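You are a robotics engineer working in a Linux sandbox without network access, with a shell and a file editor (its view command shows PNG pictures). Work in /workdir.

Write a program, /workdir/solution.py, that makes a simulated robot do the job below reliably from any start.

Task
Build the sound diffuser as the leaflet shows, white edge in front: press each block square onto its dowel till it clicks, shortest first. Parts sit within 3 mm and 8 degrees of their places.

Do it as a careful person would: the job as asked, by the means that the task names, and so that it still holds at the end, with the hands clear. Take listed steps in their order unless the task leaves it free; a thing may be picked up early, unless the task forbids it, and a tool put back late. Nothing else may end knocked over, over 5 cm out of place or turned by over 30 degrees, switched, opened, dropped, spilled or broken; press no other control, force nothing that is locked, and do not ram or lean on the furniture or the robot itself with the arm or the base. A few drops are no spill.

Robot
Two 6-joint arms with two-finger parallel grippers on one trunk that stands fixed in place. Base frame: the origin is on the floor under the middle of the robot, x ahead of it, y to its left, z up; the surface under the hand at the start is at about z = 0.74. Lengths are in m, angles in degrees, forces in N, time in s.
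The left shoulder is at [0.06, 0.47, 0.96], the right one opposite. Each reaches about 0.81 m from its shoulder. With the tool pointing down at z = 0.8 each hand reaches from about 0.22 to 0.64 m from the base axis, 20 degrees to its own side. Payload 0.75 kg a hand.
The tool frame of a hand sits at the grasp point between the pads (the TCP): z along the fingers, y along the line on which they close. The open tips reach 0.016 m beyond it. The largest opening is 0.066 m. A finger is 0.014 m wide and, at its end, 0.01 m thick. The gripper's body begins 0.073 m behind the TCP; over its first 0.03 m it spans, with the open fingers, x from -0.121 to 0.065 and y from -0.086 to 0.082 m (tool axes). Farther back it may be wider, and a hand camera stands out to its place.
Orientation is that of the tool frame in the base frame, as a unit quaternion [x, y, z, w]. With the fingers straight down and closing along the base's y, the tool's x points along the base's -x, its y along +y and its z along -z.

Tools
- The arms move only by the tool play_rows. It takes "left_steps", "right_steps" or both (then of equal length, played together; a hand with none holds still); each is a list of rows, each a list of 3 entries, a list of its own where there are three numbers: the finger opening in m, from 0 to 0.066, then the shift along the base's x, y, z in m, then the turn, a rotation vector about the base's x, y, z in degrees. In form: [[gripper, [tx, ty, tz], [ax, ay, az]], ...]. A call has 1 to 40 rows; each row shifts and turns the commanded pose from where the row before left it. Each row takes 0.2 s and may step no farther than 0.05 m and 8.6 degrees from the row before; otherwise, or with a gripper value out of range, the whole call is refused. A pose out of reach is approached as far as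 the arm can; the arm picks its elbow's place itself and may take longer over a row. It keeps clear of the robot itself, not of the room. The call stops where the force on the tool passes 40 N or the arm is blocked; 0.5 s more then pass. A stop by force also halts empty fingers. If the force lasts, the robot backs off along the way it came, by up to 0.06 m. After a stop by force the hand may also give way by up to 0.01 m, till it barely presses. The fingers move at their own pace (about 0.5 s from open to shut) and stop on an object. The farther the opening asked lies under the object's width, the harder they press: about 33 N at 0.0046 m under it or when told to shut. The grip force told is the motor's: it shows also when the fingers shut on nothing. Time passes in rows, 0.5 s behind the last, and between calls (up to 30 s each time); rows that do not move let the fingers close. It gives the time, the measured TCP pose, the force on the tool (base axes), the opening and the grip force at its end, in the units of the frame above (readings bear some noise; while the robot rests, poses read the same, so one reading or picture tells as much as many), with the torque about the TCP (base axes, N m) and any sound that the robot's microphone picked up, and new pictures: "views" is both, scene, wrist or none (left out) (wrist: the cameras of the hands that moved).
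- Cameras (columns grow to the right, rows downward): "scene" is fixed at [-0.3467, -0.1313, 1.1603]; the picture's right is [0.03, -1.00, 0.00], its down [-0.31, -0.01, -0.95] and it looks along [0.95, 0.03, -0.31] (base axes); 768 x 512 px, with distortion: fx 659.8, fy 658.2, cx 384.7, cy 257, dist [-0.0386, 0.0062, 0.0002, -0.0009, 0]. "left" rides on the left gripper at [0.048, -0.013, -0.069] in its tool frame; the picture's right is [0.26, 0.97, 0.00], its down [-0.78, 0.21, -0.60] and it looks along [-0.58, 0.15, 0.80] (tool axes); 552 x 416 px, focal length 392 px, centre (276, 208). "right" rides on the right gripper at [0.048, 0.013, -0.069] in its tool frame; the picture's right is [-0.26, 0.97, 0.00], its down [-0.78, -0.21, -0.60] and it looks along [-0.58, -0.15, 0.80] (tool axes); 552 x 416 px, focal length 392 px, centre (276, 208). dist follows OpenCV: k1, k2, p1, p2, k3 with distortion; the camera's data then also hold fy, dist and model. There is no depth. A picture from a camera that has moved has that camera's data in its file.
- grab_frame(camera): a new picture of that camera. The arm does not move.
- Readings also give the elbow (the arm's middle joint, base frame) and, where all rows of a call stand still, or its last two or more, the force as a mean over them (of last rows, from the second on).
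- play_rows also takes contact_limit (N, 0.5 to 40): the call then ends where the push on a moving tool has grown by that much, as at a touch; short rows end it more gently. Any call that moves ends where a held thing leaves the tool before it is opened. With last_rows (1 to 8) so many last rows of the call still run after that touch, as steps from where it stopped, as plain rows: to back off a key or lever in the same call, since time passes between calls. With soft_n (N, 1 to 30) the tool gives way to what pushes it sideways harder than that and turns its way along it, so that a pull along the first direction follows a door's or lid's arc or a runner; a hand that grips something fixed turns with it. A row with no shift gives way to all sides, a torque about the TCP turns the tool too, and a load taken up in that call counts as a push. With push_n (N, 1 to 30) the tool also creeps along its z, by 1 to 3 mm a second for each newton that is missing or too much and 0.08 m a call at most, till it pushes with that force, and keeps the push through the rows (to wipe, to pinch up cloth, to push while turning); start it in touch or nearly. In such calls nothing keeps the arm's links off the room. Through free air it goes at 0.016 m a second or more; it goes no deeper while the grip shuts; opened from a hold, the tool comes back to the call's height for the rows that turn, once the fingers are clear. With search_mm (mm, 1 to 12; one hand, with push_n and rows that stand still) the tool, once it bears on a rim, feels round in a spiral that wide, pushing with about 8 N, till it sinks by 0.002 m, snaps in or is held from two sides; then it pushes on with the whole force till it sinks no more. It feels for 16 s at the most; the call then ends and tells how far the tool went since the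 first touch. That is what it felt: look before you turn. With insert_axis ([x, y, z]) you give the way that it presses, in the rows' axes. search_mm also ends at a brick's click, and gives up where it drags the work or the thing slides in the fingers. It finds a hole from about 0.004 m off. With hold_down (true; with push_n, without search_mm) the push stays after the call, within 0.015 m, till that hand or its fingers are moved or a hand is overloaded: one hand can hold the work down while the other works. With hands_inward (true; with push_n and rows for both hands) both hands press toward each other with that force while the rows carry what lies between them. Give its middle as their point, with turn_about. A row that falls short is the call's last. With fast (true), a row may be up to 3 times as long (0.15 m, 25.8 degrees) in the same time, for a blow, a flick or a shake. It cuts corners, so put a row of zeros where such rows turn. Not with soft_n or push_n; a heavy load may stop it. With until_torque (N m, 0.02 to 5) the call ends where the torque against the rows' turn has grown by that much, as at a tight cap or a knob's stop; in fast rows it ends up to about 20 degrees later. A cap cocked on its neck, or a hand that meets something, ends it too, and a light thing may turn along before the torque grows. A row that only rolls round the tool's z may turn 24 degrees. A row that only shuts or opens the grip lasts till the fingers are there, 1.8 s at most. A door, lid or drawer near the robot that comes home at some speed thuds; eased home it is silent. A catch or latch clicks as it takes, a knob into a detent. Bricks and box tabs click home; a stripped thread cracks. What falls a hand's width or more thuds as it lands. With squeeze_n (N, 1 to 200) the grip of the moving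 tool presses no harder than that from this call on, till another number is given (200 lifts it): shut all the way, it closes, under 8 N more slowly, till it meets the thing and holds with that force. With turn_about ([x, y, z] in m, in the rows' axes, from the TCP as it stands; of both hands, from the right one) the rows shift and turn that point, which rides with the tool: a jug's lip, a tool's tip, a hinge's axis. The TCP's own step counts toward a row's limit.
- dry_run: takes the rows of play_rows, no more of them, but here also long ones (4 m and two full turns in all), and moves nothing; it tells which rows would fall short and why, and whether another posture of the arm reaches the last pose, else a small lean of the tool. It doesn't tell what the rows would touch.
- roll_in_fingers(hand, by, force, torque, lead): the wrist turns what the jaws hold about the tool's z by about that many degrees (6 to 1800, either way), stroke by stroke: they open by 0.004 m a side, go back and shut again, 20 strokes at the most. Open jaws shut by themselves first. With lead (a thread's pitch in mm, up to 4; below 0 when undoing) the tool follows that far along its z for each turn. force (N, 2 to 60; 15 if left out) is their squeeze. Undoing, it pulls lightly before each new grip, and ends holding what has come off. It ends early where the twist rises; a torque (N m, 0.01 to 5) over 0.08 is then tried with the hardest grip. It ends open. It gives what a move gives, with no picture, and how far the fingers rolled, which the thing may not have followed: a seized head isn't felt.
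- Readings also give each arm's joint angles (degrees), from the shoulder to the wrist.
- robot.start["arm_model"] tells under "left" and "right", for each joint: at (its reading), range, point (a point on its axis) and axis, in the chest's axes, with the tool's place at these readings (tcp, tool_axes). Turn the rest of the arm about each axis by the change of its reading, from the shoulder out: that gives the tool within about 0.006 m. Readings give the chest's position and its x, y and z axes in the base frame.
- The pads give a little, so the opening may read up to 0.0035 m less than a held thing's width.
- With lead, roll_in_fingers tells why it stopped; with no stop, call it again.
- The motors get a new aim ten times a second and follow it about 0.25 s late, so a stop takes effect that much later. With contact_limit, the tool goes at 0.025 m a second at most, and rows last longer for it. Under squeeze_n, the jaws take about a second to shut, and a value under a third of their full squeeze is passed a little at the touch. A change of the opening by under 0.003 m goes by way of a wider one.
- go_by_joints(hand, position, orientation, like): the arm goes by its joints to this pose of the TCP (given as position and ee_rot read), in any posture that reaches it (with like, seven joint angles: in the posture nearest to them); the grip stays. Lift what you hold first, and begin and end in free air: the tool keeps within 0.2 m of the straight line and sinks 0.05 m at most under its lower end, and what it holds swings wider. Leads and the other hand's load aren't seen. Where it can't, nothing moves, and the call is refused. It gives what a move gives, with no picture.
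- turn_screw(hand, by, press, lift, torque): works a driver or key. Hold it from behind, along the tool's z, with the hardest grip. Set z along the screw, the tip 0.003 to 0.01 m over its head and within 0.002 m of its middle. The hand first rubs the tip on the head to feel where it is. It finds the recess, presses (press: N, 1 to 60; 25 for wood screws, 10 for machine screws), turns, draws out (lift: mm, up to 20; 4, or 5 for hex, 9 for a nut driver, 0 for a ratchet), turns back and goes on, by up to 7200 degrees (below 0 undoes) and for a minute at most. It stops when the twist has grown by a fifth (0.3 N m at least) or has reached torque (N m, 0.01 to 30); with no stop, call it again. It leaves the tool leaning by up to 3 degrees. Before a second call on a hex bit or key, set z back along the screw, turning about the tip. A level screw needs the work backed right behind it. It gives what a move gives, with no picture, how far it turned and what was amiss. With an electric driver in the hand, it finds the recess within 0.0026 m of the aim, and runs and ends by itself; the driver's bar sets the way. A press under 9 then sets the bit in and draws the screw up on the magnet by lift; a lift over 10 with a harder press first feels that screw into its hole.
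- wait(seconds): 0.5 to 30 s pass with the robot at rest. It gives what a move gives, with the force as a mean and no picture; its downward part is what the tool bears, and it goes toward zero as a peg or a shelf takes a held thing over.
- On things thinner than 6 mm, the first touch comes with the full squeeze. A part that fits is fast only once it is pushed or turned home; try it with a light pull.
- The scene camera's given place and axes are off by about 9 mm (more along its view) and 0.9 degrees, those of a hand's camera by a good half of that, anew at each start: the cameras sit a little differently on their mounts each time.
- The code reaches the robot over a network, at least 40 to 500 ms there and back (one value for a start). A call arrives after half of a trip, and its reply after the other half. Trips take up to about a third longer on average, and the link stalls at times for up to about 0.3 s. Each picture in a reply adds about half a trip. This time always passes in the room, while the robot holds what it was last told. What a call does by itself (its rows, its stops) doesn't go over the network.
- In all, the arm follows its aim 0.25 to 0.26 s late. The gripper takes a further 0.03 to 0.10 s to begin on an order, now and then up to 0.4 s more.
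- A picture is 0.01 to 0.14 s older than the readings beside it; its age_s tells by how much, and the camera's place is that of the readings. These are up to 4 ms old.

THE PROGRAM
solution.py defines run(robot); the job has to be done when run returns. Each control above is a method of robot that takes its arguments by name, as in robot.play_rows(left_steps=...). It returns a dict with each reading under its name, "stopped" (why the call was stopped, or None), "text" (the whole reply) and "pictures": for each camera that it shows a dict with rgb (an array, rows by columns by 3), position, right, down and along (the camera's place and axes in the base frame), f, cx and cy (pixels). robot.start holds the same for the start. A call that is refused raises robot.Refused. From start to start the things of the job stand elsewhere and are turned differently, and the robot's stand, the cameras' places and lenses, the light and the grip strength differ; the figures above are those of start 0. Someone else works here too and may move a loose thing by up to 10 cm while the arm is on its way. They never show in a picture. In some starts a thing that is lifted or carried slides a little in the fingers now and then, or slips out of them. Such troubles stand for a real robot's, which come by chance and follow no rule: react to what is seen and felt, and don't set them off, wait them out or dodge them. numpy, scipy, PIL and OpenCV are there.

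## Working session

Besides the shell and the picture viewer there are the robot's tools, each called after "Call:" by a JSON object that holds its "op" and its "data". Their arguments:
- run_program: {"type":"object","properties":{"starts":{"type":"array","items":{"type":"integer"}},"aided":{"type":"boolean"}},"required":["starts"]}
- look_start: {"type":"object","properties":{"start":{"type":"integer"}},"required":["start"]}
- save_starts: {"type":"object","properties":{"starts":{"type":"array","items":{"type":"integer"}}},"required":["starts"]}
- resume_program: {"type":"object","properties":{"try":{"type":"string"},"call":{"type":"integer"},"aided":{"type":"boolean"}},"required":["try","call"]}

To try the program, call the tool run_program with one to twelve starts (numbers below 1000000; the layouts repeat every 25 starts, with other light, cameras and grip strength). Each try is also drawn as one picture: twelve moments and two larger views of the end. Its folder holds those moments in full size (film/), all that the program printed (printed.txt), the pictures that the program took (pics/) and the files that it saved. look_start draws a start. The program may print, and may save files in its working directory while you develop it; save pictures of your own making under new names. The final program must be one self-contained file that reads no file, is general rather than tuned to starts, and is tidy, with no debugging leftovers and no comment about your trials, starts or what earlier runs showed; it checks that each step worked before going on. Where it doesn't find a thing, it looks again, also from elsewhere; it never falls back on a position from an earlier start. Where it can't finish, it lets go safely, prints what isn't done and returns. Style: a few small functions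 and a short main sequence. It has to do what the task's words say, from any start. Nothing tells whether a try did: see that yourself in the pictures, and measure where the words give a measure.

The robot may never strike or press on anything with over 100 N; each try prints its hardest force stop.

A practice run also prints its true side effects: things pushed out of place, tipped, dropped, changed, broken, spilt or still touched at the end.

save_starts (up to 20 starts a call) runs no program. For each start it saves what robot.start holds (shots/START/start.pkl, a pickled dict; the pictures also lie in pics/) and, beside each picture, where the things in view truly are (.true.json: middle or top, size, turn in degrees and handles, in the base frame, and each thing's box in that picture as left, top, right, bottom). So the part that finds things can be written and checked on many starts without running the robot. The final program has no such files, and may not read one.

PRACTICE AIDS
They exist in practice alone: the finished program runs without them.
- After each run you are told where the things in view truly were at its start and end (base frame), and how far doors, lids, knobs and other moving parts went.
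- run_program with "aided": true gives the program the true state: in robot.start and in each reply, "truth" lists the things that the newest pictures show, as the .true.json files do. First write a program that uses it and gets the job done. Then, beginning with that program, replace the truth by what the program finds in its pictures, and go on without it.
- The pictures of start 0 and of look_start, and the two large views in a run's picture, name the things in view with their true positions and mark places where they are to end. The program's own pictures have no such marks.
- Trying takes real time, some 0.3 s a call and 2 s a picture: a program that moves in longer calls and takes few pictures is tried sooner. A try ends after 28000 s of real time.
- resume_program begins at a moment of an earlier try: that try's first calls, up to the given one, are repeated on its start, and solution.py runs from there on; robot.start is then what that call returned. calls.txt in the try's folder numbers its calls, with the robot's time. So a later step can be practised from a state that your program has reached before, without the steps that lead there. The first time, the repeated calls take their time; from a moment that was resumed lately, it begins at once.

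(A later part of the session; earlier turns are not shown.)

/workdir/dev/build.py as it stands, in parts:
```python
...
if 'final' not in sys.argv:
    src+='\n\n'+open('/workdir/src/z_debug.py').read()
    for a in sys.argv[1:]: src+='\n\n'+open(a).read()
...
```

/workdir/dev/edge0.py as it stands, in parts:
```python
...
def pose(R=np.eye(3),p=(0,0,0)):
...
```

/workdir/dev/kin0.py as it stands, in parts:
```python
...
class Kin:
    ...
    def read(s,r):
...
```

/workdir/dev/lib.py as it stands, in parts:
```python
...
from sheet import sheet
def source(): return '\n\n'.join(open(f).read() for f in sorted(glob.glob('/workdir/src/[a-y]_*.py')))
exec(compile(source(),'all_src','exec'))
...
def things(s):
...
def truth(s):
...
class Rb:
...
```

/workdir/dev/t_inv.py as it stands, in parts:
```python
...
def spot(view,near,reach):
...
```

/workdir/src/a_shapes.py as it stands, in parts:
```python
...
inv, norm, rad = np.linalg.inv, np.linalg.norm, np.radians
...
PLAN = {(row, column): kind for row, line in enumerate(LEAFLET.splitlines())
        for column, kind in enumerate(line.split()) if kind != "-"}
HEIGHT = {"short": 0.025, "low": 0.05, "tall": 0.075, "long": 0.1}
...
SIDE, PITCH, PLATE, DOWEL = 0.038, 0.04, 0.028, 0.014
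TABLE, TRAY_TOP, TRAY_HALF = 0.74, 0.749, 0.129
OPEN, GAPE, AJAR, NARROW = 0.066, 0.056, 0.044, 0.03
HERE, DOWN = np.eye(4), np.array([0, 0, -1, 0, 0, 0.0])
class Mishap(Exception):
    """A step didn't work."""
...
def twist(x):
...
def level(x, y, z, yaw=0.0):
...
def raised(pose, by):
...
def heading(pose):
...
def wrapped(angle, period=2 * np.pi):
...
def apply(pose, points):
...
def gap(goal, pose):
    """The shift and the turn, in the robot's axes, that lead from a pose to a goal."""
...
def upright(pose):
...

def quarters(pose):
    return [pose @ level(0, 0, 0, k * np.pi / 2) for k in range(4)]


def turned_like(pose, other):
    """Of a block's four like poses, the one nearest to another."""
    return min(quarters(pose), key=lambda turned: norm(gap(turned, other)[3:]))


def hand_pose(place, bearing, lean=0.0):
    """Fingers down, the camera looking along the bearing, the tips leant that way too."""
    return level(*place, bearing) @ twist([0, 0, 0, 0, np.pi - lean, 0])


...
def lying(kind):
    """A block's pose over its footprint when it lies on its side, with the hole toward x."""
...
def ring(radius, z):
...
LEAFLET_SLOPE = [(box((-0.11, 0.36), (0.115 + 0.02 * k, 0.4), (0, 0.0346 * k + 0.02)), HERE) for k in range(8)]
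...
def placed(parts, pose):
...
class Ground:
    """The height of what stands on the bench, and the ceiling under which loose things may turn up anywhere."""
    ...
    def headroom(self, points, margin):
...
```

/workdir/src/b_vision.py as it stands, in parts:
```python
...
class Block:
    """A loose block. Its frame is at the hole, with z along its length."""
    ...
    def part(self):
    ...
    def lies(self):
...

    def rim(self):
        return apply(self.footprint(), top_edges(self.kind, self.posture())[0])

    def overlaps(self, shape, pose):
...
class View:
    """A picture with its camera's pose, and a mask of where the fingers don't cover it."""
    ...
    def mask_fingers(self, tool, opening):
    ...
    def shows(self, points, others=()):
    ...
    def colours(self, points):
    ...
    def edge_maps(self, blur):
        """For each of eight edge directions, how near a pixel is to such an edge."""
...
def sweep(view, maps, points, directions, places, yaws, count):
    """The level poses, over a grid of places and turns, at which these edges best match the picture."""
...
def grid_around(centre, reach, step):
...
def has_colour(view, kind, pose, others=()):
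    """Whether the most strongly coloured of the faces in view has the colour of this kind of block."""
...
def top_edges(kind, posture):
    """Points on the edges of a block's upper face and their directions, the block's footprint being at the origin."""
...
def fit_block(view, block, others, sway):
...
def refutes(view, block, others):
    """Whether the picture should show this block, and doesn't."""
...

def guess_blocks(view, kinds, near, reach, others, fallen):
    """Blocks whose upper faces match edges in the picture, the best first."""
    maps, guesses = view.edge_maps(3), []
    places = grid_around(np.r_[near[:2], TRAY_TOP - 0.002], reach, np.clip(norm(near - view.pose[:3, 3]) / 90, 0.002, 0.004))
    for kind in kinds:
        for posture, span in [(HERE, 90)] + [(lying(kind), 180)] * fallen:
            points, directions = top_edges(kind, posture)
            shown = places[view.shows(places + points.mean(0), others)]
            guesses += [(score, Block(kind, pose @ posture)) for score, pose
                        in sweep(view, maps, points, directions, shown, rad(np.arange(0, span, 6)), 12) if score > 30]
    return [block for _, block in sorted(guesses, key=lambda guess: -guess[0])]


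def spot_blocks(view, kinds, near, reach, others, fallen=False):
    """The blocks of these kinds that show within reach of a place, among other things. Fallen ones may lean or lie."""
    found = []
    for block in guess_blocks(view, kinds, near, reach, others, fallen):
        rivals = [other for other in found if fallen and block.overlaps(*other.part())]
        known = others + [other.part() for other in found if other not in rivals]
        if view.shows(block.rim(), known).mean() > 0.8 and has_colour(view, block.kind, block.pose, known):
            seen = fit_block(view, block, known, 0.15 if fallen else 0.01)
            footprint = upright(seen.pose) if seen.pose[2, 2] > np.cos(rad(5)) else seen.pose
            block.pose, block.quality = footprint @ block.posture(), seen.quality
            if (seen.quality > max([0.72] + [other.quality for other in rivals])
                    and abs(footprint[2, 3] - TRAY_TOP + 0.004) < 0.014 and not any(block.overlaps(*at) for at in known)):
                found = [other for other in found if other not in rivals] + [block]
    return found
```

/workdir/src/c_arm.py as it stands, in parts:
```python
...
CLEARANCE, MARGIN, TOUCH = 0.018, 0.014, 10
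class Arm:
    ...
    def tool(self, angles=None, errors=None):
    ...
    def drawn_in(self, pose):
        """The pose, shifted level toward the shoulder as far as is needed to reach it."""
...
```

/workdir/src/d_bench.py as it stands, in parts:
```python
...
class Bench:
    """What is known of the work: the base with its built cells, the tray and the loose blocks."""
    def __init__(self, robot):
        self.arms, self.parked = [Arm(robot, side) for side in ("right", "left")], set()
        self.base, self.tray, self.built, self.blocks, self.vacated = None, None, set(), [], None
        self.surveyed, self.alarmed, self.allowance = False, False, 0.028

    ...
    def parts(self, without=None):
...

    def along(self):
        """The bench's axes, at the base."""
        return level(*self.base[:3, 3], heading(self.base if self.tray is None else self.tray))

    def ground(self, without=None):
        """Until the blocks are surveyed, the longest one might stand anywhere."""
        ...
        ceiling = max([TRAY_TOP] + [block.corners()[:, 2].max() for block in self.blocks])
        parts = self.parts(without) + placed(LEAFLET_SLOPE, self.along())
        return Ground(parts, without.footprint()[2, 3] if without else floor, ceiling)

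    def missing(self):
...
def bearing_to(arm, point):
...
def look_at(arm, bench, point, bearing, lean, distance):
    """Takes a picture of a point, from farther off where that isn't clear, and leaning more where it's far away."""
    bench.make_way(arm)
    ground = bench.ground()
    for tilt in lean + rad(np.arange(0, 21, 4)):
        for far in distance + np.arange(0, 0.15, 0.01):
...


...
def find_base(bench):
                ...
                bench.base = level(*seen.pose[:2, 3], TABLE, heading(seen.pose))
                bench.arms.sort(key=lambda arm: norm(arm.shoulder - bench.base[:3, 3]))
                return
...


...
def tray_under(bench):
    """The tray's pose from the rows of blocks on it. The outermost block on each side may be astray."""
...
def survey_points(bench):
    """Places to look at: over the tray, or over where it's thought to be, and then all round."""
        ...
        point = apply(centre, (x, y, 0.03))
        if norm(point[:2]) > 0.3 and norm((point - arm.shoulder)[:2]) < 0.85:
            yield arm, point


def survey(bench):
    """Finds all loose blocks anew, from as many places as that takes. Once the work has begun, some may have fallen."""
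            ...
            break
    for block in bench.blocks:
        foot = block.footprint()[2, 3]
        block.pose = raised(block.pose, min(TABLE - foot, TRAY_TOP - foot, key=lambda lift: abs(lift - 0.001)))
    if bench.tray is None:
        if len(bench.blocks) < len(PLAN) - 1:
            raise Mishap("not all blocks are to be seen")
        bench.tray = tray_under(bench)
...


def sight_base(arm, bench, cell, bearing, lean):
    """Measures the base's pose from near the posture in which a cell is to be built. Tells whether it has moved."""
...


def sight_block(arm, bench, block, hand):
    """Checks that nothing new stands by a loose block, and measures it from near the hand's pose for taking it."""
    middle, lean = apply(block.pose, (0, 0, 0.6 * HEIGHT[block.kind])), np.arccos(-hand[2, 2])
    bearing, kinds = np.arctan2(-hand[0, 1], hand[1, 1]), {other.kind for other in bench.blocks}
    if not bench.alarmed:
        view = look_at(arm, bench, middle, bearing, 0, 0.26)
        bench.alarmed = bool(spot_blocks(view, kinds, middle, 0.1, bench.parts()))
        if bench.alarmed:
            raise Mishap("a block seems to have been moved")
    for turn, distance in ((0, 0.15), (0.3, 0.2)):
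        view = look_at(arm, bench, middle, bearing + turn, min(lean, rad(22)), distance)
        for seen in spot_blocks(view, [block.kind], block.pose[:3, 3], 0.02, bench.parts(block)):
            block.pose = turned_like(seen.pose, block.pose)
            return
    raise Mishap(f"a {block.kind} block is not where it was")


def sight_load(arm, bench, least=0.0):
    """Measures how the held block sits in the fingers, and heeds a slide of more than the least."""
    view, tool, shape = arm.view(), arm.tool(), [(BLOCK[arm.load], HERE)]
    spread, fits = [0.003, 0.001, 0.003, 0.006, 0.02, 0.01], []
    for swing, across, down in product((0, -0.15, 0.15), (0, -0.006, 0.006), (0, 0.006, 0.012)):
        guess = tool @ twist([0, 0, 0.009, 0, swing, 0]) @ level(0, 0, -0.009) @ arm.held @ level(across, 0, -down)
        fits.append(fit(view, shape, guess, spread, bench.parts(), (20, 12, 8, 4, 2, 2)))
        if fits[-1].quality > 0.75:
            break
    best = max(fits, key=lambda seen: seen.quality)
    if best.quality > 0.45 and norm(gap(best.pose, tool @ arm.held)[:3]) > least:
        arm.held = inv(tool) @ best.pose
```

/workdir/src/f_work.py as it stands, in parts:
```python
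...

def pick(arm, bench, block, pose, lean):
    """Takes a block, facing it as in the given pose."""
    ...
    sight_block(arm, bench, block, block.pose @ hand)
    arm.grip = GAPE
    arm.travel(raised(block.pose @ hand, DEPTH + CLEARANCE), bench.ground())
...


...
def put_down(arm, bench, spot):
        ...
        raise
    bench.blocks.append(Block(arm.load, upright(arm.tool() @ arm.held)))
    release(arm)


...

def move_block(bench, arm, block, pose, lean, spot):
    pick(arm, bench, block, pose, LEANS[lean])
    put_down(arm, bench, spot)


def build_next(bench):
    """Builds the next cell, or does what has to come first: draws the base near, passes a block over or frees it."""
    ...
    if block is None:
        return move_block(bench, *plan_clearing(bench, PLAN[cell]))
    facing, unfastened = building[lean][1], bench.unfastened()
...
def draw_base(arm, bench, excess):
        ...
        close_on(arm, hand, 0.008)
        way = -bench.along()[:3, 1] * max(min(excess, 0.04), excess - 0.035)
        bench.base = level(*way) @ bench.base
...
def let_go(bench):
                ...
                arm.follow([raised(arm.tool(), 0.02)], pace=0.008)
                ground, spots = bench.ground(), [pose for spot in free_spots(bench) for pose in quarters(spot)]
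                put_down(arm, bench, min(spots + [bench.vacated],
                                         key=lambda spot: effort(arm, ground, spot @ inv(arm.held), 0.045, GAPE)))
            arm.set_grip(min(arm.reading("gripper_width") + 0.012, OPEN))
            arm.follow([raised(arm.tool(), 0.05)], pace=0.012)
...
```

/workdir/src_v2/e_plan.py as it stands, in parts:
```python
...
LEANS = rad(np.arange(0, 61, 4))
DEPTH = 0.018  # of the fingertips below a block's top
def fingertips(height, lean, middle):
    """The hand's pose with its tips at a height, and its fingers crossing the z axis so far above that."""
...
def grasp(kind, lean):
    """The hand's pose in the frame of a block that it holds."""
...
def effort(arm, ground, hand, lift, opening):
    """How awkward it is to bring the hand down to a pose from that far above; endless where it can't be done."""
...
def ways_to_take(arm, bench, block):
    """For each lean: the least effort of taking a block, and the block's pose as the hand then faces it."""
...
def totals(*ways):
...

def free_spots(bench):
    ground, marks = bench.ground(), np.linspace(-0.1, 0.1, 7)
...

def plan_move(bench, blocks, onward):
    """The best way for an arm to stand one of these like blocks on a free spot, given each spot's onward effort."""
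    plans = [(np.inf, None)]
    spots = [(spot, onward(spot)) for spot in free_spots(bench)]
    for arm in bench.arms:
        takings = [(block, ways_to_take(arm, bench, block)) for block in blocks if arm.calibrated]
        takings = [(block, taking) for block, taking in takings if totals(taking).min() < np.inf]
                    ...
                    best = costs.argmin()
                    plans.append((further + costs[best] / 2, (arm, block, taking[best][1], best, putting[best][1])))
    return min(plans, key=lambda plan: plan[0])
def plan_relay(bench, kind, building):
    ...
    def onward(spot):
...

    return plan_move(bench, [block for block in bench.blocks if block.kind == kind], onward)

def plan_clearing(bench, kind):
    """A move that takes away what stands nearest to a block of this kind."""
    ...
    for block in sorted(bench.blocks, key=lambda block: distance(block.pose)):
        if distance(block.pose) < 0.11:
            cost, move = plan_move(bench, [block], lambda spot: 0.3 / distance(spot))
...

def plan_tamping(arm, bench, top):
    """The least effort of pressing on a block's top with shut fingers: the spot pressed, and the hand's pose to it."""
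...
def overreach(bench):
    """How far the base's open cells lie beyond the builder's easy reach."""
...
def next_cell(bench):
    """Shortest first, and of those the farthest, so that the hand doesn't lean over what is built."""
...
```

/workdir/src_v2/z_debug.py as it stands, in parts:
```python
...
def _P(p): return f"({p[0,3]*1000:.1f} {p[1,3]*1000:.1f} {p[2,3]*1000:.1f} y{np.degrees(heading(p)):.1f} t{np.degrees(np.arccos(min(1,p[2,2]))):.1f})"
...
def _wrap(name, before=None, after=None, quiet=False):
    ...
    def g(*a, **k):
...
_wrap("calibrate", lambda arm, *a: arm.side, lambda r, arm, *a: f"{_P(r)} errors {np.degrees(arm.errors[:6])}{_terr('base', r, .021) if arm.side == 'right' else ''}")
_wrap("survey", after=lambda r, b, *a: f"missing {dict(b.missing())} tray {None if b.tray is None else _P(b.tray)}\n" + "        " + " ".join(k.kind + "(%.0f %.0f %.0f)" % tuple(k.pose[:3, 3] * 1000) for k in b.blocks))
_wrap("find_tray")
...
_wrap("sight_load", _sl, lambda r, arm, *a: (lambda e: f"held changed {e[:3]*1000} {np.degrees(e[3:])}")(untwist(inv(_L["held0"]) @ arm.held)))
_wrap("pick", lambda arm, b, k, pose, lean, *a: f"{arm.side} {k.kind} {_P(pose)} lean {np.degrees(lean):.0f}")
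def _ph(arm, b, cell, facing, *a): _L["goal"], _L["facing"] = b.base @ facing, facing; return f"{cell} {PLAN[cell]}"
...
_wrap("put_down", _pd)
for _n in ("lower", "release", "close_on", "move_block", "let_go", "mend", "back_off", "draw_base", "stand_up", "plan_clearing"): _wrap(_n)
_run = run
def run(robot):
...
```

View /workdir/v/a.jpg

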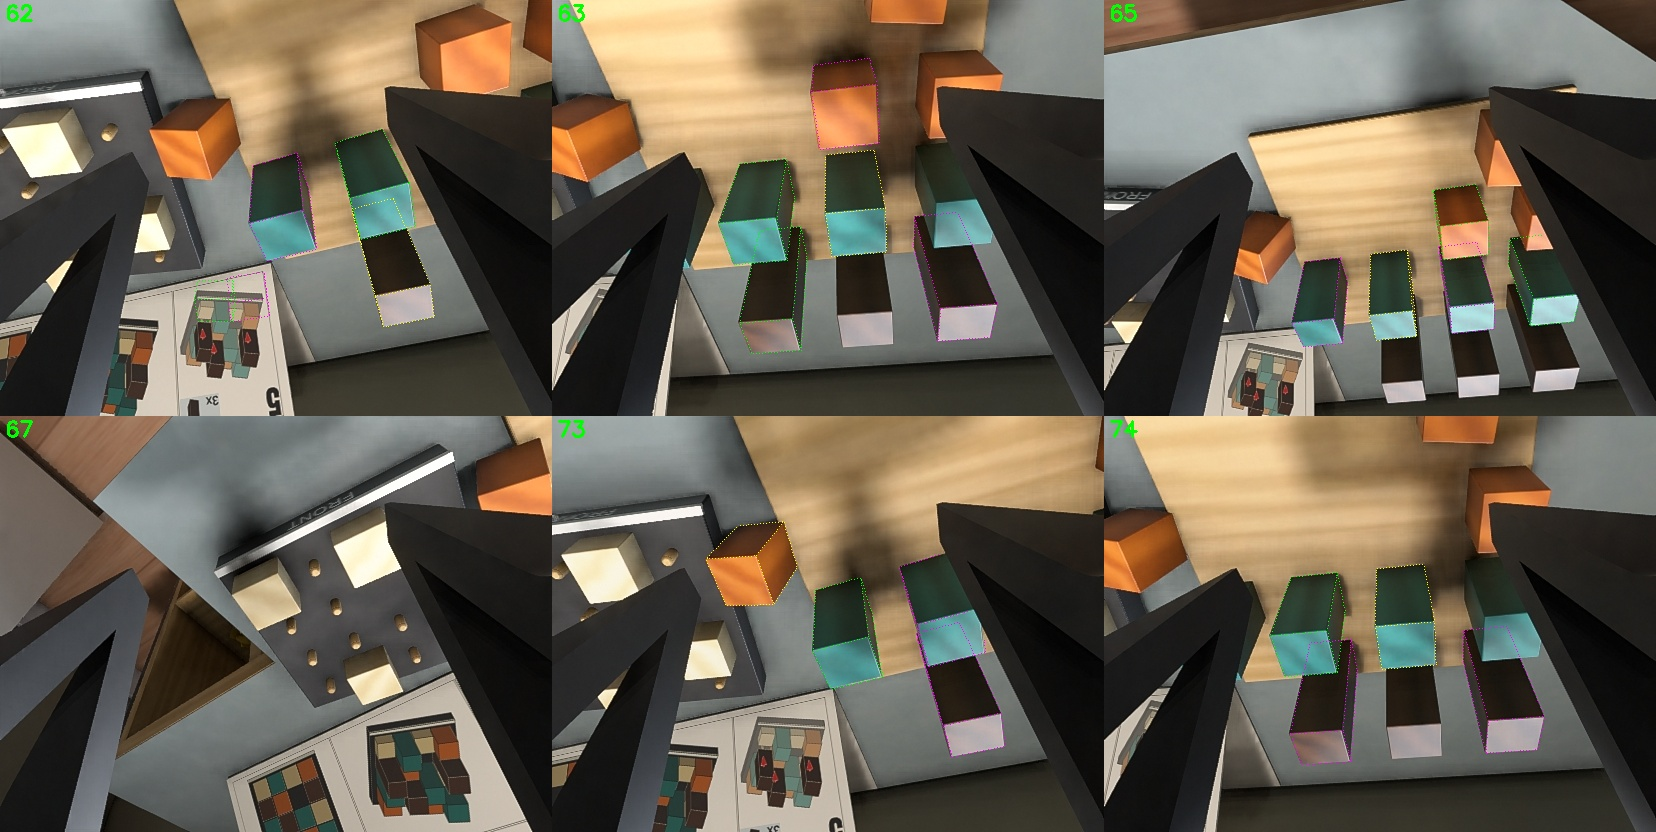

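```bash
cd /workdir && cat > dev/ed.py <<'E'
def sub(path, old, new, count=1):
    s=open(path).read(); assert s.count(old)>=1, (path, old); assert count!=1 or s.count(old)==1,(path,old,s.count(old)); open(path,'w').write(s.replace(old,new))
def between(path, a, b, new):
    s=open(path).read(); i=s.index(a); j=s.index(b,i) if b else len(s); open(path,'w').write(s[:i]+new+s[j:])
A,B,C,D,E,F=['/workdir/src/'+n for n in ('a_shapes.py','b_vision.py','c_arm.py','d_bench.py','e_plan.py','f_work.py')]
Z='/workdir/src/z_debug.py'
E
python - <<'X'
import sys; sys.path.insert(0,'dev')
from ed import *
between(A,'def turned_like(','def hand_pose(','')
sub(B,'''    def rim(self):''','''    def middle(self):
        return self.corners().mean(0)

    def reversed(self):
        """The pose that it has if the hole is in the other end."""
        return self.pose @ twist([0, 0, HEIGHT[self.kind], np.pi, 0, 0])

    def turned_like(self, other):
        """Of the poses in which it looks the same, the one nearest to another."""
        return min(quarters(self.pose) + quarters(self.reversed()), key=lambda pose: norm(gap(pose, other)[3:]))

    def rim(self):''')
between(B,'def guess_blocks(',None,'''def guess_blocks(view, kinds, near, reach, others, fallen):
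    """Blocks whose upper faces match edges in the picture, the best first."""
    maps, guesses, step = view.edge_maps(3), [], np.clip(norm(near - view.pose[:3, 3]) / 90, 0.002, 0.004)
    places, leaning = grid_around(np.r_[near[:2], TRAY_TOP - 0.002], reach, step), twist([0, 0, 0, 0, rad(16), 0])
    for kind in kinds:
        for tilt, posture, span in [(HERE, HERE, 90)] + [(HERE, lying(kind), 180), (leaning, HERE, 360)] * fallen:
            points, directions = (apply(tilt, part) for part in top_edges(kind, posture))
            shown, yaws = places[view.shows(places + points.mean(0), others)], rad(np.arange(0, span, 6))
            guesses += [(score, Block(kind, pose @ tilt @ posture)) for score, pose
                        in sweep(view, maps, points, directions, shown, yaws, 5 if fallen else 12) if score > 30]
    return [block for _, block in sorted(guesses, key=lambda guess: -guess[0])]


def spot_blocks(view, kinds, near, reach, others, fallen=False):
    """The blocks of these kinds that show within reach of a place, among other things. Fallen ones may lean or lie."""
    found = []
    for block in guess_blocks(view, kinds, near, reach, others, fallen):
        rivals = [other for other in found if fallen and block.overlaps(*other.part())]
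        known = others + [other.part() for other in found if other not in rivals]
        if view.shows(block.rim(), known).mean() > 0.8 and has_colour(view, block.kind, block.pose, known):
            seen = fit_block(view, block, known, 0.15 if fallen else 0.01)
            footprint = upright(seen.pose) if is_level(seen.pose) else seen.pose
            block.pose, block.quality = footprint @ block.posture(), seen.quality
            grounded = abs(footprint[2, 3] - TRAY_TOP + 0.004) < 0.014 and not any(block.overlaps(*at) for at in known)
            if grounded and seen.quality > max([0.77 if fallen else 0.72] + [other.quality for other in rivals]):
                found = [other for other in found if other not in rivals] + [block]
    return found


def shows_hole(view, end):
    """Whether the middle of a block's end stands out from the face round it."""
    middle, face = (np.median(view.colours(apply(end, ring(radius, 0))), 0) for radius in (0.002, 0.008))
    return abs(np.log(middle / face)).max() > 0.2
''')
sub(A,'''def quarters(pose):''','''def is_level(pose):
    return pose[2, 2] > np.cos(rad(5))


def quarters(pose):''')

sub(D,'''self.base, self.tray, self.built, self.blocks, self.vacated = None, None, set(), [], None''','''self.base, self.tray, self.leaflet, self.built, self.blocks, self.vacated = None, None, [], set(), [], None''')
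between(D,'    def along(self):','    def ground(','')
sub(D,'''        parts = self.parts(without) + placed(LEAFLET_SLOPE, self.along())
        return Ground(parts, without''','''        return Ground(self.parts(without) + self.leaflet, without''')
sub(D,'''                bench.arms.sort(''','''                bench.leaflet = bench.leaflet or placed(LEAFLET_SLOPE, bench.base)
                bench.arms.sort(''')
sub(D,'''    ground = bench.ground()
    for tilt in lean + rad(np.arange(0, 21, 4)):''','''    ground, outward = bench.ground(), np.sign(np.cos(bearing - bearing_to(arm, point)))
    for tilt in lean + outward * rad(np.arange(0, 21, 4)):''')
between(D,'def survey(bench):','def sight_base(','''def add_blocks(bench, view, point, views, fallen):
    """Adds the missing blocks that a picture shows, and drops those that any of the pictures refutes."""
    bench.blocks += spot_blocks(view, list(bench.missing()), point, 0.22, bench.parts(), fallen)
    bench.blocks = [block for block in bench.blocks if not any(block.overlaps(*part) for part in bench.leaflet)
                    and not any(refutes(view, block, bench.parts(block)) for view in views)]


def survey(bench):
    """Finds all loose blocks anew, from as many places as that takes. Those not soon found may have fallen."""
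    views, unsearched, bench.surveyed, bench.blocks = [], [], False, []
    for arm, point in survey_points(bench):
        views.append(look_at(arm, bench, point, bearing_to(arm, point), 0, 0.29))
        unsearched.append((views[-1], point))
        for _ in range(2):
            add_blocks(bench, views[-1], point, views, False)
        while len(views) > 3 and unsearched and bench.missing():
            add_blocks(bench, *unsearched.pop(0), views, True)
        if len(views) > 1 and not bench.missing():
            break
    for block in bench.blocks:
        if is_level(block.footprint()):
            foot = block.footprint()[2, 3]
            block.pose = raised(block.pose, min(TABLE - foot, TRAY_TOP - foot, key=lambda lift: abs(lift - 0.001)))
    if bench.tray is None:
        if len(bench.blocks) < len(PLAN) - 1:
            raise Mishap("not all blocks are to be seen")
        bench.tray = tray_under(bench)
        bench.leaflet = placed(LEAFLET_SLOPE, level(*bench.base[:3, 3], heading(bench.tray)))
    bench.surveyed = True


''')
between(D,'def sight_block(','def sight_load(','''def sight_block(arm, bench, block, hand):
    """Checks that nothing new stands by a loose block, and measures it from near the hand's pose for taking it."""
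    middle, lean = apply(block.pose, (0, 0, 0.6 * HEIGHT[block.kind])), np.clip(-np.arcsin(hand[2, 0]), -0.4, rad(22))
    bearing, kinds = np.arctan2(-hand[0, 1], hand[1, 1]), {other.kind for other in bench.blocks}
    if not bench.alarmed:
        view = look_at(arm, bench, middle, bearing, min(lean, 0), 0.26)
        strays = spot_blocks(view, kinds, middle, 0.1, bench.parts())
        bench.alarmed = any(not stray.overlaps(*bench.leaflet[0]) for stray in strays)
        if bench.alarmed:
            raise Mishap("a block seems to have been moved")
    for turn, distance in ((0, 0.15), (0.3, 0.2)):
        view = look_at(arm, bench, middle, bearing + turn, lean, distance)
        if find_again(view, bench, block):
            return
    raise Mishap(f"a {block.kind} block is not where it was")


def find_again(view, bench, block):
    """Corrects a block's pose by a picture, and tells whether it's there."""
    near, fallen = block.footprint()[:3, 3], not is_level(block.pose)
    for seen in spot_blocks(view, [block.kind], near, 0.02, bench.parts(block), fallen):
        if seen.lies() == block.lies():
            block.pose = seen.turned_like(block.pose)
            return True
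    return False


def find_hole(bench, block):
    """Tells which end of a lying block has the hole, by looking at the end that is easiest to see."""
    looks = [(arm, end, wrapped(np.arctan2(*end[1::-1, 2]) - bearing_to(arm, end[:3, 3])))
             for arm in bench.arms for end in (block.pose, block.reversed())]
    for arm, end, roll in sorted(looks, key=lambda look: abs(look[2]) + 5 * norm(look[1][:3, 3] - look[0].shoulder)):
        if abs(roll) < rad(110):
            block.pose, bearing = end, bearing_to(arm, end[:3, 3]) + 0.7 * roll
            view = look_at(arm, bench, end[:3, 3], bearing, rad(20), 0.18)
            if find_again(view, bench, block) and view.shows(apply(block.pose, ring(0.008, 0)), bench.parts()).all():
                block.pose = block.pose if shows_hole(view, block.pose) else block.reversed()
                return
    raise Mishap(f"the ends of a fallen {block.kind} block are not to be seen")


''')

sub(E,'''    for block in bench.blocks:
        if block.kind == PLAN[cell]:
            taking = ways_to_take(bench.arms[0], bench, block)
            costs = totals(taking, building) + norm(block.pose[:3, 3] - bench.arms[0].shoulder)
            plans.append((costs.min(), block, costs.argmin(), taking[costs.argmin()][1]))
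''','''    for block in bench.standing(PLAN[cell]):
        taking = ways_to_take(bench.arms[0], bench, block)
        costs = totals(taking, building) + norm(block.pose[:3, 3] - bench.arms[0].shoulder)
        plans.append((costs.min(), block, costs.argmin(), taking[costs.argmin()][1]))
''')
between(E,'def free_spots(','def plan_move(','''def has_room(ground, block):
    corners = block.corners()
    return ground.headroom((corners + corners[:, None]).reshape(-1, 3) / 2 + (0, 0, 0.001), MARGIN + 0.006) > 0


def free_spots(bench):
    ground, marks = bench.ground(), np.linspace(-0.1, 0.1, 7)
    spots = [bench.tray @ level(x, y, TRAY_TOP - TABLE) for x in marks for y in marks]
    return [spot for spot in spots if has_room(ground, Block("short", spot))]


def edge_risk(bench, pose):
    """A block that is let go near the tray's edge may tip over it."""
    return 0.6 * (abs(apply(inv(bench.tray), pose[:3, 3])[:2]) > TRAY_HALF - SIDE).sum()


''')
sub(E,'''spots = [(spot, onward(spot)) for spot in free_spots(bench)]''','''spots = [(spot, onward(spot) + edge_risk(bench, spot)) for spot in free_spots(bench)]''')
sub(E,'''for block in blocks if arm.calibrated]''','''for block in blocks]''')
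sub(E,'''plans.append((further + costs[best] / 2, (arm, block, taking[best][1], best, putting[best][1])))''','''move = arm, block, taking[best][1], grasp(block.kind, LEANS[best]), putting[best][1]
                    plans.append((further + costs[best] / 2, move))''')
sub(E,'''return plan_move(bench, [block for block in bench.blocks if block.kind == kind], onward)''','''return plan_move(bench, bench.standing(kind), onward)''')
sub(E,'''        if distance(block.pose) < 0.11:''','''        if distance(block.pose) < 0.11 and not block.lies():''')
sub(E,'''def plan_tamping(''','''def plan_righting(bench, block):
    """A move that stands a lying block on its hole, or else one that lays it where and how that can be done."""
    posture, ground = lying(block.kind), bench.ground(block)
    holds = [(arm, inv(posture) @ level(along, 0, 0, turn) @ fingertips(SIDE - DEPTH, lean, DEPTH / 2))
             for arm, along, turn, lean in product(bench.arms, {0, min(0.025 - HEIGHT[block.kind] / 2, 0)},
                                                   (0, np.pi), rad([-42, -36, -30, 10, 25, 48, 54, 60]))]

    def efforts(pose):
        return np.array([effort(arm, ground, pose @ hand, 0.045, GAPE) for arm, hand in holds])

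    turns = [level(0, 0, 0, turn) for turn in rad(np.arange(0, 360, 30))]
    goals = [spot @ turn for spot in free_spots(bench) for turn in turns]
    taking = efforts(block.pose)
    standing = np.reshape([efforts(goal) + edge_risk(bench, goal) for goal in goals], (-1, len(holds)))
    costs = taking + standing
    if goals and costs.min() == np.inf:
        goals = [goal @ posture for goal in goals if has_room(ground, Block(block.kind, goal @ posture))]
        laying = np.reshape([efforts(goal) + edge_risk(bench, goal) for goal in goals], (-1, len(holds)))
        costs = taking + laying + (laying + standing.min(0)).min(1, keepdims=True)
    if costs.min(initial=np.inf) < np.inf:
        goal, hold = np.unravel_index(costs.argmin(), costs.shape)
        return holds[hold][0], block, block.pose, holds[hold][1], goals[goal]


def plan_tamping(''')

between(F,'def pick(','    arm.grip = GAPE','''def pick(arm, bench, block, pose, hand):
    """Takes a block, with the hand placed like that to the given one of its poses."""
    block.pose = pose
    sight_block(arm, bench, block, block.pose @ hand)
''')
sub(F,'''    bench.blocks.append(Block(arm.load, upright(arm.tool() @ arm.held)))''','''    bench.blocks.append(Block(arm.load, level(*gap(arm.tool() @ arm.held, spot)[:2], 0) @ spot))''')
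sub(F,'''def move_block(bench, arm, block, pose, lean, spot):
    pick(arm, bench, block, pose, LEANS[lean])
    put_down(arm, bench, spot)
''','''def move_block(bench, arm, block, pose, hand, spot):
    pick(arm, bench, block, pose, hand)
    put_down(arm, bench, spot)


def free_a_block(bench, kind):
    """Stands up a fallen block of this kind, or takes away what is in the way of one."""
    for block in bench.blocks:
        if block.kind == kind and block.lies():
            find_hole(bench, block)
            righting = plan_righting(bench, block)
            if righting:
                return move_block(bench, *righting)
    move_block(bench, *plan_clearing(bench, kind))
''')
sub(F,'''        return move_block(bench, *plan_clearing(bench, PLAN[cell]))''','''        return free_a_block(bench, PLAN[cell])''')
sub(F,'''    pick(arm, bench, block, pose, LEANS[lean])
    press_home''','''    pick(arm, bench, block, pose, grasp(block.kind, LEANS[lean]))
    press_home''')
sub(F,'''way = -bench.along()[:3, 1]''','''way = -bench.tray[:3, 1]''')
sub(F,'''                ground, spots = bench.ground(), [pose for spot in free_spots(bench) for pose in quarters(spot)]
                put_down(arm, bench, min(spots + [bench.vacated],
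                                         key=lambda spot: effort(arm, ground, spot @ inv(arm.held), 0.045, GAPE)))
''','''                put_down(arm, bench, plan_return(arm, bench))
''')
sub(E,'''def plan_tamping(''','''def plan_return(arm, bench):
    """Where to put the held block back: where it came from, or on a free spot near by."""
    ground = bench.ground()
    if has_room(ground, Block(arm.load, raised(bench.vacated, 0.015))):
        return bench.vacated
    return min([pose for spot in free_spots(bench) for pose in quarters(spot)] + [bench.vacated], key=lambda spot: (
        effort(arm, ground, spot @ inv(arm.held), 0.045, GAPE) + 10 * (spot is bench.vacated)))


def plan_tamping(''')
sub(Z,'''lambda arm, b, k, pose, lean, *a: f"{arm.side} {k.kind} {_P(pose)} lean {np.degrees(lean):.0f}"''','''lambda arm, b, k, pose, hand, *a: f"{arm.side} {k.kind} {_P(pose)} lean {-np.degrees(np.arcsin((pose @ hand)[2, 0])):.0f} roll {np.degrees(arm.roll(pose @ hand)):.0f}"''')
sub(Z,'''"stand_up", "plan_clearing"''','''"free_a_block", "find_hole", "plan_clearing"''')
sub(Z,'''_run = run''','''_wrap("plan_righting", after=lambda r, *a: "none" if r is None else f"{r[0].side} goal {_P(r[4])} lean {-np.degrees(np.arcsin((r[4] @ r[3])[2, 0])):.0f} roll {np.degrees(r[0].roll(r[4] @ r[3])):.0f}")
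_wrap("shows_hole", after=lambda r, v, end: f"{r} " + str([np.median(v.colours(apply(end, ring(q, 0))), 0) for q in (0.001, 0.002, 0.003, 0.008)]))
_run = run''')
sub(Z,'''k.kind + "(%.0f %.0f %.0f)" % tuple(k.pose[:3, 3] * 1000)''','''k.kind + "(%.0f %.0f %.0f)" % tuple(k.footprint()[:3, 3] * 1000) + ("" if is_level(k.pose) else "TILT%.0f" % np.degrees(np.arccos(k.pose[2, 2])))''')
X
cat dev/t_plan.py; python dev/t_fall.py 018_start17 10
```

```text
from lib import *
# offline planner check on true layouts
for s in [int(a) for a in sys.argv[1:]] or range(25):
    t0=time.time();b=Bench(Rb(s));B,bl=truth(s);b.base=B;b.blocks=[Block(k,p) for k,p in bl];b.surveyed=True
    c=np.mean([p[:3,3] for k,p in bl if k in('low','tall')],0);b.tray=level(*c[:2],TABLE,B[0,0]*0+heading(B)+np.median([wrapped(heading(p)-heading(B),np.pi/2) for k,p in bl]))
    out=[];arm=b.arms[0]
    for a in b.arms: a.calibrated=True
    if overreach(b)>b.allowance:
        d=(arm.shoulder-B[:3,3])*(1,1,0);b.base=level(*(d/norm(d)*.036))@B@level(0,0,0,-.1);out.append('D')
    while len(b.built)<15:
        cell=next_cell(b);building=ways_to_build(arm,b,cell);cost,block,lean,pose=plan_direct(b,cell,building)
        if cost>totals(building).min()+3:
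            rc,mv=plan_relay(b,PLAN[cell],building)
            if rc+3.5<cost: a,k,p,l,spot=mv;k.pose=spot;out.append(f'{a.side[0].upper()}{np.degrees(LEANS[l]):.0f}');continue
        if block is None:
            out.append(f'{cell}X'+('b' if np.isinf(totals(building).min()) else 'p'));ks=[k for k in b.blocks if k.kind==PLAN[cell]]
            if ks: b.blocks.remove(ks[0])
        else: out.append(f'{np.degrees(LEANS[lean]):.0f}'+('!' if building[lean][0]>=1 else ''));b.blocks.remove(block)
        b.built.add(cell)
    print(s,' '.join(out),'%.0fs'%(time.time()-t0))
018_start17 62 14.8s [('low ', array([ 517., -114.,  770.]), 21)] [('low', array([ 523., -125.,  772.]), 21, np.float32(0.96))]
018_start17 63 14.9s [('low ', array([ 517., -114.,  770.]), 21)] []
018_start17 65 16.4s [('low ', array([ 517., -114.,  770.]), 21)] []
018_start17 67 13.4s [('low ', array([ 517., -114.,  770.]), 21)] []
018_start17 73 11.7s [('low ', array([ 402., -191.,  759.]), 90), ('low ', array([ 520., -117.,  769.]), 16)] [('low', array([ 526., -127.,  772.]), 16, np.float32(0.96))]
018_start17 74 14.3s [('low ', array([ 402., -191.,  759.]), 90), ('low ', array([ 520., -117.,  769.]), 16)] []
018_start17 76 13.4s [('low ', array([ 402., -191.,  759.]), 90), ('low ', array([ 520., -117.,  769.]), 16)] [('low', array([ 407., -198.,  762.]), 90, np.float32(0.94))]
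018_start17 78 13.0s [('low ', array([ 402., -191.,  759.]), 90), ('low ', array([ 520., -117.,  769.]), 16)] []
018_start17 81 12.9s [('low ', array([ 402., -191.,  759.]), 90), ('low ', array([ 520., -117.,  769.]), 16)] [('low', array([ 526., -127.,  771.]), 16, np.float32(0.95))]
018_start17 82 12.9s [('low ', array([ 402., -191.,  759.]), 90), ('low ', array([ 520., -117.,  769.]), 16)] []
```

```bash
cd /workdir && cat > dev/t_plan.py <<'E'
from lib import *
import lib
# offline planner check on true layouts: python dev/t_plan.py mode starts...   (mode: plain, moved, fallen)
mode=sys.argv[1];out=[];G=lib.__dict__
def lean_of(p): return -np.degrees(np.arcsin(p[2,0]))
def f_pick(arm,b,k,pose,hand): b.blocks.remove(k);arm.load=k.kind;arm.held=inv(hand);out.append(f'{arm.side[0]}{lean_of(pose@hand):.0f}')
def f_put(arm,b,spot): b.blocks.append(Block(arm.load,spot));out[-1]+='>'+('' if is_level(spot) else 'L')+'%.0f,%.0f'%tuple(apply(inv(b.tray),spot[:3,3])[:2]*100)
def f_press(arm,b,cell,facing): b.built.add(cell);out[-1]=out[-1][1:]
def f_draw(arm,b,excess):
    b.base=level(*-b.tray[:3,1]*max(min(excess,.04),excess-.035))@b.base;b.allowance=max(b.allowance,overreach(b)+.015);out.append('D')
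G.update(pick=f_pick,put_down=f_put,press_home=f_press,release=lambda *a:0,sight_base=lambda *a:False,draw_base=f_draw,find_hole=lambda *a:0,mend=lambda *a:0)
for s in [int(a) for a in sys.argv[2:]] or range(25):
    rng=np.random.default_rng(s);out.clear()
    t0=time.time();b=Bench(Rb(s%25));B,bl=truth(s%25);b.base=B;b.blocks=[Block(k,p) for k,p in bl];b.tray=tray_under(b);b.surveyed=True
    for kind,n in b.missing().items():
        for x,y in product((-.1035,-.0345,.0345),(-.1035,-.0345,.0345,.1035)):
            p=b.tray@level(x,y,.009)
            if abs(y-[-.1035,-.0345,.0345,.1035][list(HEIGHT).index(kind)])<.01 and b.missing() and all(norm(k.pose[:2,3]-p[:2,3])>.03 for k in b.blocks): b.blocks.append(Block(kind,p))
    b.leaflet=placed(LEAFLET_SLOPE,level(*B[:3,3],heading(b.tray)))
    when=rng.integers(0,15)
    try:
        for _ in range(60):
            if len(b.built)==15: break
            if mode!='plain' and len(b.built)==when:
                when=-1;k=min(b.standing(PLAN[next_cell(b)]),key=lambda k:norm(k.pose[:3,3]-b.arms[0].shoulder));b.blocks.remove(k);g=b.ground()
                for _ in range(300):
                    r=rng.uniform(.02,.1 if mode=='moved' else .07);a=rng.uniform(0,7);p=k.pose[:3,3]+(r*np.cos(a),r*np.sin(a),0);t=apply(inv(b.tray),p)
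                    on=abs(t[:2]).max()<.125;p[2]=TRAY_TOP if on else TABLE
                    n=Block(k.kind,level(*p,rng.uniform(0,7))@(lying(k.kind) if mode=='fallen' else HERE));c=n.corners()
                    if t[1]>-.19 and (on or abs(t[:2]).max()>.15) and g.headroom((c+c[:,None]).reshape(-1,3)/2+(0,0,.01),.003)>0: k=n;break
                b.blocks.append(k);out.append('[%s %.0f,%.0f]'%(k.kind,*apply(inv(b.tray),k.middle())[:2]*100))
            G['build_next'](b)
    except Mishap as m: out.append('FAIL '+str(m))
    print(s,len(b.built),' '.join(out),'%.0fs'%(time.time()-t0),flush=True)
E
cat > dev/t_cover.py <<'E'
from lib import *
import lib
G=lib.__dict__
# geometric coverage of the survey
for s in range(25):
    b=Bench(Rb(s));B,bl=truth(s);b.base=B;b.leaflet=placed(LEAFLET_SLOPE,B);T=[Block(k,p) for k,p in bl];arm=b.arms[0];arm.calibrated=True
    b.make_way=lambda a:0;res=[]
    def travel(pose,ground,**o): arm.at=arm.drawn_in(pose)
    def view():
        v=View(Rb(s).start['pictures']['right'],arm.at@arm.mount);v.mask_fingers(arm.at,OPEN);return v
    arm.travel,arm.view=travel,view
    for rnd in range(2):
        b.blocks=[];seq=[]
        for a,point in survey_points(b):
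            v=look_at(a,b,point,bearing_to(a,point),0,float(sys.argv[1]))
            b.blocks+=[k for k in T if k not in b.blocks and norm(k.pose[:2,3]-point[:2])<.22 and v.shows(k.rim(),[o.part() for o in T if o is not k]).mean()>.9];seq.append(len(b.blocks))
            if len(b.blocks)==len(T): break
        b.tray=tray_under(b);res.append(seq)
    print(s,res,len(list(survey_points(b))))
E
python dev/t_cover.py 0.29 & python dev/t_plan.py plain 0 3 5 8 14 16 21 22 23 > /tmp/p.txt; wait; cat /tmp/p.txt
```

```text
0 [[8, 13, 14, 14, 15], [10, 14, 14, 15]] 17
1 [[9, 14, 14, 14, 14, 15], [13, 15]] 16
2 [[8, 10, 14, 14, 14, 15], [11, 15]] 16
3 [[12, 13, 15], [11, 15]] 17
4 [[12, 15], [10, 15]] 16
5 [[11, 15], [13, 15]] 16
6 [[11, 13, 15], [11, 15]] 16
7 [[9, 12, 13, 13, 14], [10, 14]] 16
8 [[11, 15], [11, 14, 15]] 17
9 [[12, 14, 15], [12, 15]] 15
10 [[12, 14, 15], [12, 15]] 15
11 [[9, 12, 15], [12, 15]] 15
12 [[10, 14, 14, 15], [12, 15]] 17
13 [[11, 14, 14, 15], [11, 14, 15]] 17
14 [[9, 13, 14, 15], [9, 14, 14, 14, 14, 15]] 16
15 [[11, 15], [11, 15]] 16
16 [[10, 13, 13, 14, 15], [10, 14, 15]] 17
17 [[7, 10, 14, 14, 14, 14, 14, 14, 14, 14, 14, 14, 14, 14, 14, 14], [11, 14, 14, 14, 14, 14, 14, 14, 14, 14, 14, 14, 14, 14, 14]] 15
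18 [[12, 14, 15], [12, 15]] 15
19 [[9, 12, 14, 14, 14, 14, 14, 14, 14, 14, 14, 14, 14, 14, 14], [12, 15]] 15
20 [[9, 13, 13, 14, 15], [11, 15]] 17
21 [[11, 13, 13, 14, 15], [11, 15]] 17
22 [[12, 13, 13, 14, 14, 15], [11, 15]] 17
23 [[9, 9, 13, 14, 14, 14, 14, 15], [12, 15]] 16
24 [[9, 12, 12, 13, 14], [11, 14]] 17
0 15 24 16 16 16 36 20 16 16 28 24 28 32 44 48 l16>3,0 16 9s
3 15 36 20 16 16 36 32 20 32 40 44 l16>7,-3 24 l16>7,-7 16 l16>7,-3 28 l16>7,-3 24 l16>7,-7 16 8s
5 15 D 36 20 24 l12>7,-10 16 36 36 l16>7,-7 24 l16>7,-7 24 l16>7,-7 36 l16>7,-7 28 l16>7,-7 28 l16>7,-7 24 l16>7,-7 32 l16>7,-7 28 l16>7,-7 28 8s
8 15 D 48 24 16 16 56 40 36 36 52 l16>7,-7 36 l16>7,-7 32 l16>7,-7 20 l16>7,-3 40 l16>7,-3 40 l16>7,-7 24 6s
14 15 40 24 24 l12>7,-10 16 48 40 44 l16>7,-7 24 l16>7,-7 40 l16>7,-7 36 l16>7,-7 32 l16>7,-7 24 l16>7,-3 36 l16>7,-7 32 l16>7,-7 28 7s
16 15 D 40 20 16 24 48 36 44 l16>7,-7 24 l16>7,-7 36 l16>7,-7 36 l16>7,-7 32 l16>7,-7 24 l16>7,-7 36 l16>7,-7 32 l16>7,-7 28 8s
21 15 D 36 24 32 l16>7,-10 24 44 l16>10,-7 36 l16>7,-10 24 l16>7,-10 24 l16>7,-7 40 l16>7,-10 28 l16>7,-10 28 l16>7,-10 28 l16>7,-7 36 l16>7,-10 28 l16>7,-10 28 9s
22 15 36 20 16 20 36 36 36 44 l16>7,-3 36 l16>7,-7 28 l16>7,-7 28 l28>7,-7 24 l16>7,-7 28 l16>7,-7 24 l16>7,-7 24 8s
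23 15 D 36 24 16 16 36 36 36 l16>7,-7 20 48 l16>7,-3 28 l16>7,-3 28 l16>7,-7 20 l16>7,-3 32 l16>7,-7 20 l16>7,-7 24 7s
```

```bash
cd /workdir && python - <<'X'
import sys; sys.path.insert(0,'dev')
from ed import *
sub(D,'norm(point[:2]) > 0.3 and','norm(point[:2]) > 0.26 and')
X
cat > dev/t_cover.py <<'E'
from lib import *
import lib
G=lib.__dict__
# geometric coverage of the survey
BS=[(Bench(Rb(s)),Rb(s).start['pictures']['right']) for s in range(25)]
for dist,xs,ys,cy in [(.29,(-.15,-.05,.05,.15,.26,.36),(-.15,-.06,.05),-.07),(.31,(-.15,-.05,.05,.15,.26,.36),(-.16,-.08,.04),-.09),(.33,(-.15,-.05,.05,.15,.26,.36),(-.16,-.08,.04),-.09),(.31,(-.16,-.06,.04,.14,.25,.36),(-.17,-.09,.02),-.07)]:
  G['STATIONS']=sorted(product(xs,ys),key=lambda s:np.hypot(s[0],s[1]-cy));R=[];near=1;far=0
  for s,(b,pic) in enumerate(BS):
    B,bl=truth(s);b.base=B;b.tray=None;b.leaflet=placed(LEAFLET_SLOPE,B);T=[Block(k,p) for k,p in bl];arm=b.arms[0];arm.calibrated=True
    b.make_way=lambda a:0;res=[]
    def travel(pose,ground,**o): arm.at=arm.drawn_in(pose)
    def view():
        v=View(pic,arm.at@arm.mount);v.mask_fingers(arm.at,OPEN);return v
    arm.travel,arm.view=travel,view
    for rnd in range(2):
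        b.blocks=[];seq=[]
        for a,point in survey_points(b):
            v=look_at(a,b,point,bearing_to(a,point),0,dist);near=min(near,norm(arm.at[:2,3]));far=max(far,arm.at[2,3])
            b.blocks+=[k for k in T if k not in b.blocks and norm(k.pose[:2,3]-point[:2])<.22 and v.shows(k.rim(),[o.part() for o in T if o is not k]).mean()>.9];seq.append(len(b.blocks))
            if len(b.blocks)==len(T): break
        b.tray=tray_under(b);res.append(len(seq))
    R.append(res)
  print(dist,ys,np.array(R).T,np.mean(R,0),near,far)
E
python dev/t_cover.py & python dev/t_plan.py fallen 25 28 30 33 39 41 46 47 48 50 51 52 > /tmp/p.txt; wait; cat /tmp/p.txt
```

```text
0.29 (-0.15, -0.06, 0.05) [[6 3 4 4 2 2 4 6 2 4 4 3 4 4 5 2 5 7 4 4 5 5 6 8 5]
 [4 2 2 2 2 2 2 2 3 2 2 2 2 3 3 2 3 3 2 2 2 2 2 2 2]] [4.32 2.28] 0.21243266806858094 0.9777106391792267
0.31 (-0.16, -0.08, 0.04) [[7 2 2 4 4 2 4 4 5 2 4 2 2 3 4 4 5 3 5 4 5 4 4 2 5]
 [2 2 2 2 2 2 2 2 2 2 2 2 2 2 2 2 2 2 2 2 2 2 2 2 2]] [3.68 2.  ] 0.2036048315416013 0.9958782054608921
0.33 (-0.16, -0.08, 0.04) [[7 2 2 4 4 2 4 4 5 2 4 2 2 2 4 4 5 3 5 2 5 4 4 2 5]
 [2 2 2 2 2 2 2 2 2 2 2 2 2 2 2 2 2 2 2 2 2 2 2 2 2]] [3.56 2.  ] 0.19754055969209086 1.0140457717425577
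0.31 (-0.17, -0.09, 0.02) [[3 2 2 2 2 2 2 3 6 6 5 2 3 6 5 6 5 5 5 2 5 6 5 2 3]
 [2 2 2 2 2 2 2 2 2 2 2 2 2 2 2 2 2 2 2 2 2 2 2 2 2]] [3.8 2. ] 0.22395984306471 0.9958782054608921
25 15 24 16 16 16 36 20 16 [low -12,-2] l24>7,-7 l10>L-7,-8 l-36>-7,-3 16 28 24 24 28 44 48 l16>3,0 16 11s
28 15 36 20 16 16 36 32 20 32 40 [tall 10,3] l16>7,-7 28 l16>7,-7 24 l60>-7,-7 28 l16>7,-3 28 l16>7,-3 24 l16>7,-7 16 11s
30 15 D 36 [short 1,-11] l12>10,-10 20 l16>10,-10 l8>-10,-10 l25>L-3,-5 r54>3,-10 32 l16>-0,-10 20 36 32 36 l16>7,-7 24 l16>7,-7 36 l16>7,-7 28 l16>7,-7 28 l16>7,-7 24 l16>7,-7 32 l16>7,-7 28 l16>7,-7 28 10s
33 15 D 48 24 16 16 56 40 36 36 52 l16>7,-7 36 l16>7,-7 32 l16>7,-7 20 l16>7,-3 40 [long 0,15] l16>7,-3 40 l-36>L-5,-3 l60>-7,3 l16>7,-7 24 16s
39 15 40 24 24 l12>7,-10 16 48 40 44 l16>7,-7 24 l16>7,-7 40 l16>7,-7 36 l16>7,-7 32 l16>7,-7 24 l16>7,-3 36 l16>7,-7 32 [long -11,15] l-36>3,-3 40 9s
41 15 D 40 20 16 24 48 36 44 l16>7,-7 24 l16>7,-7 36 [tall 5,-1] l16>-3,-7 36 l16>-3,-7 36 l48>-7,-7 40 l16>7,-7 36 l16>7,-7 32 l16>7,-7 28 6s
46 15 D 36 24 32 l16>7,-10 24 44 l16>10,-7 36 l16>7,-10 24 [low -6,-2] l10>L-9,-9 l-36>3,-3 l16>7,-10 24 l16>7,-7 40 l16>7,-10 28 l16>7,-10 28 l16>7,-10 28 l16>7,-7 36 l16>7,-10 28 l16>7,-10 28 8s
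47 15 36 [short 8,-16] 20 20 r54>3,-10 16 36 36 36 44 l16>7,-3 36 l16>7,-7 28 l16>7,-7 28 l28>7,-7 24 l16>7,-7 28 l16>7,-7 24 l16>7,-7 24 5s
48 15 D 36 [short 9,-16] 24 24 l10>L7,-9 l54>-7,-10 24 36 36 36 l16>7,-7 20 48 l16>7,-3 28 l16>7,-3 28 l16>7,-7 20 l16>7,-3 32 l16>7,-7 20 l16>7,-7 24 7s
50 15 24 16 16 16 36 20 16 16 28 24 28 [tall -11,-3] l-30>0,-3 16 44 48 l16>3,0 16 7s
51 15 20 16 16 16 24 [low 0,-2] 28 l16>7,-7 l16>-7,-10 16 l16>-7,-10 l16>-0,-10 l10>L-8,0 l16>3,0 l54>-7,-7 20 28 16 28 36 l16>7,-3 20 l16>7,-3 16 l16>7,-3 16 9s
52 15 28 16 16 16 36 28 16 24 36 32 36 44 l16>7,0 24 l16>7,-3 20 [long -12,6] l60>-7,-3 28 9s
```

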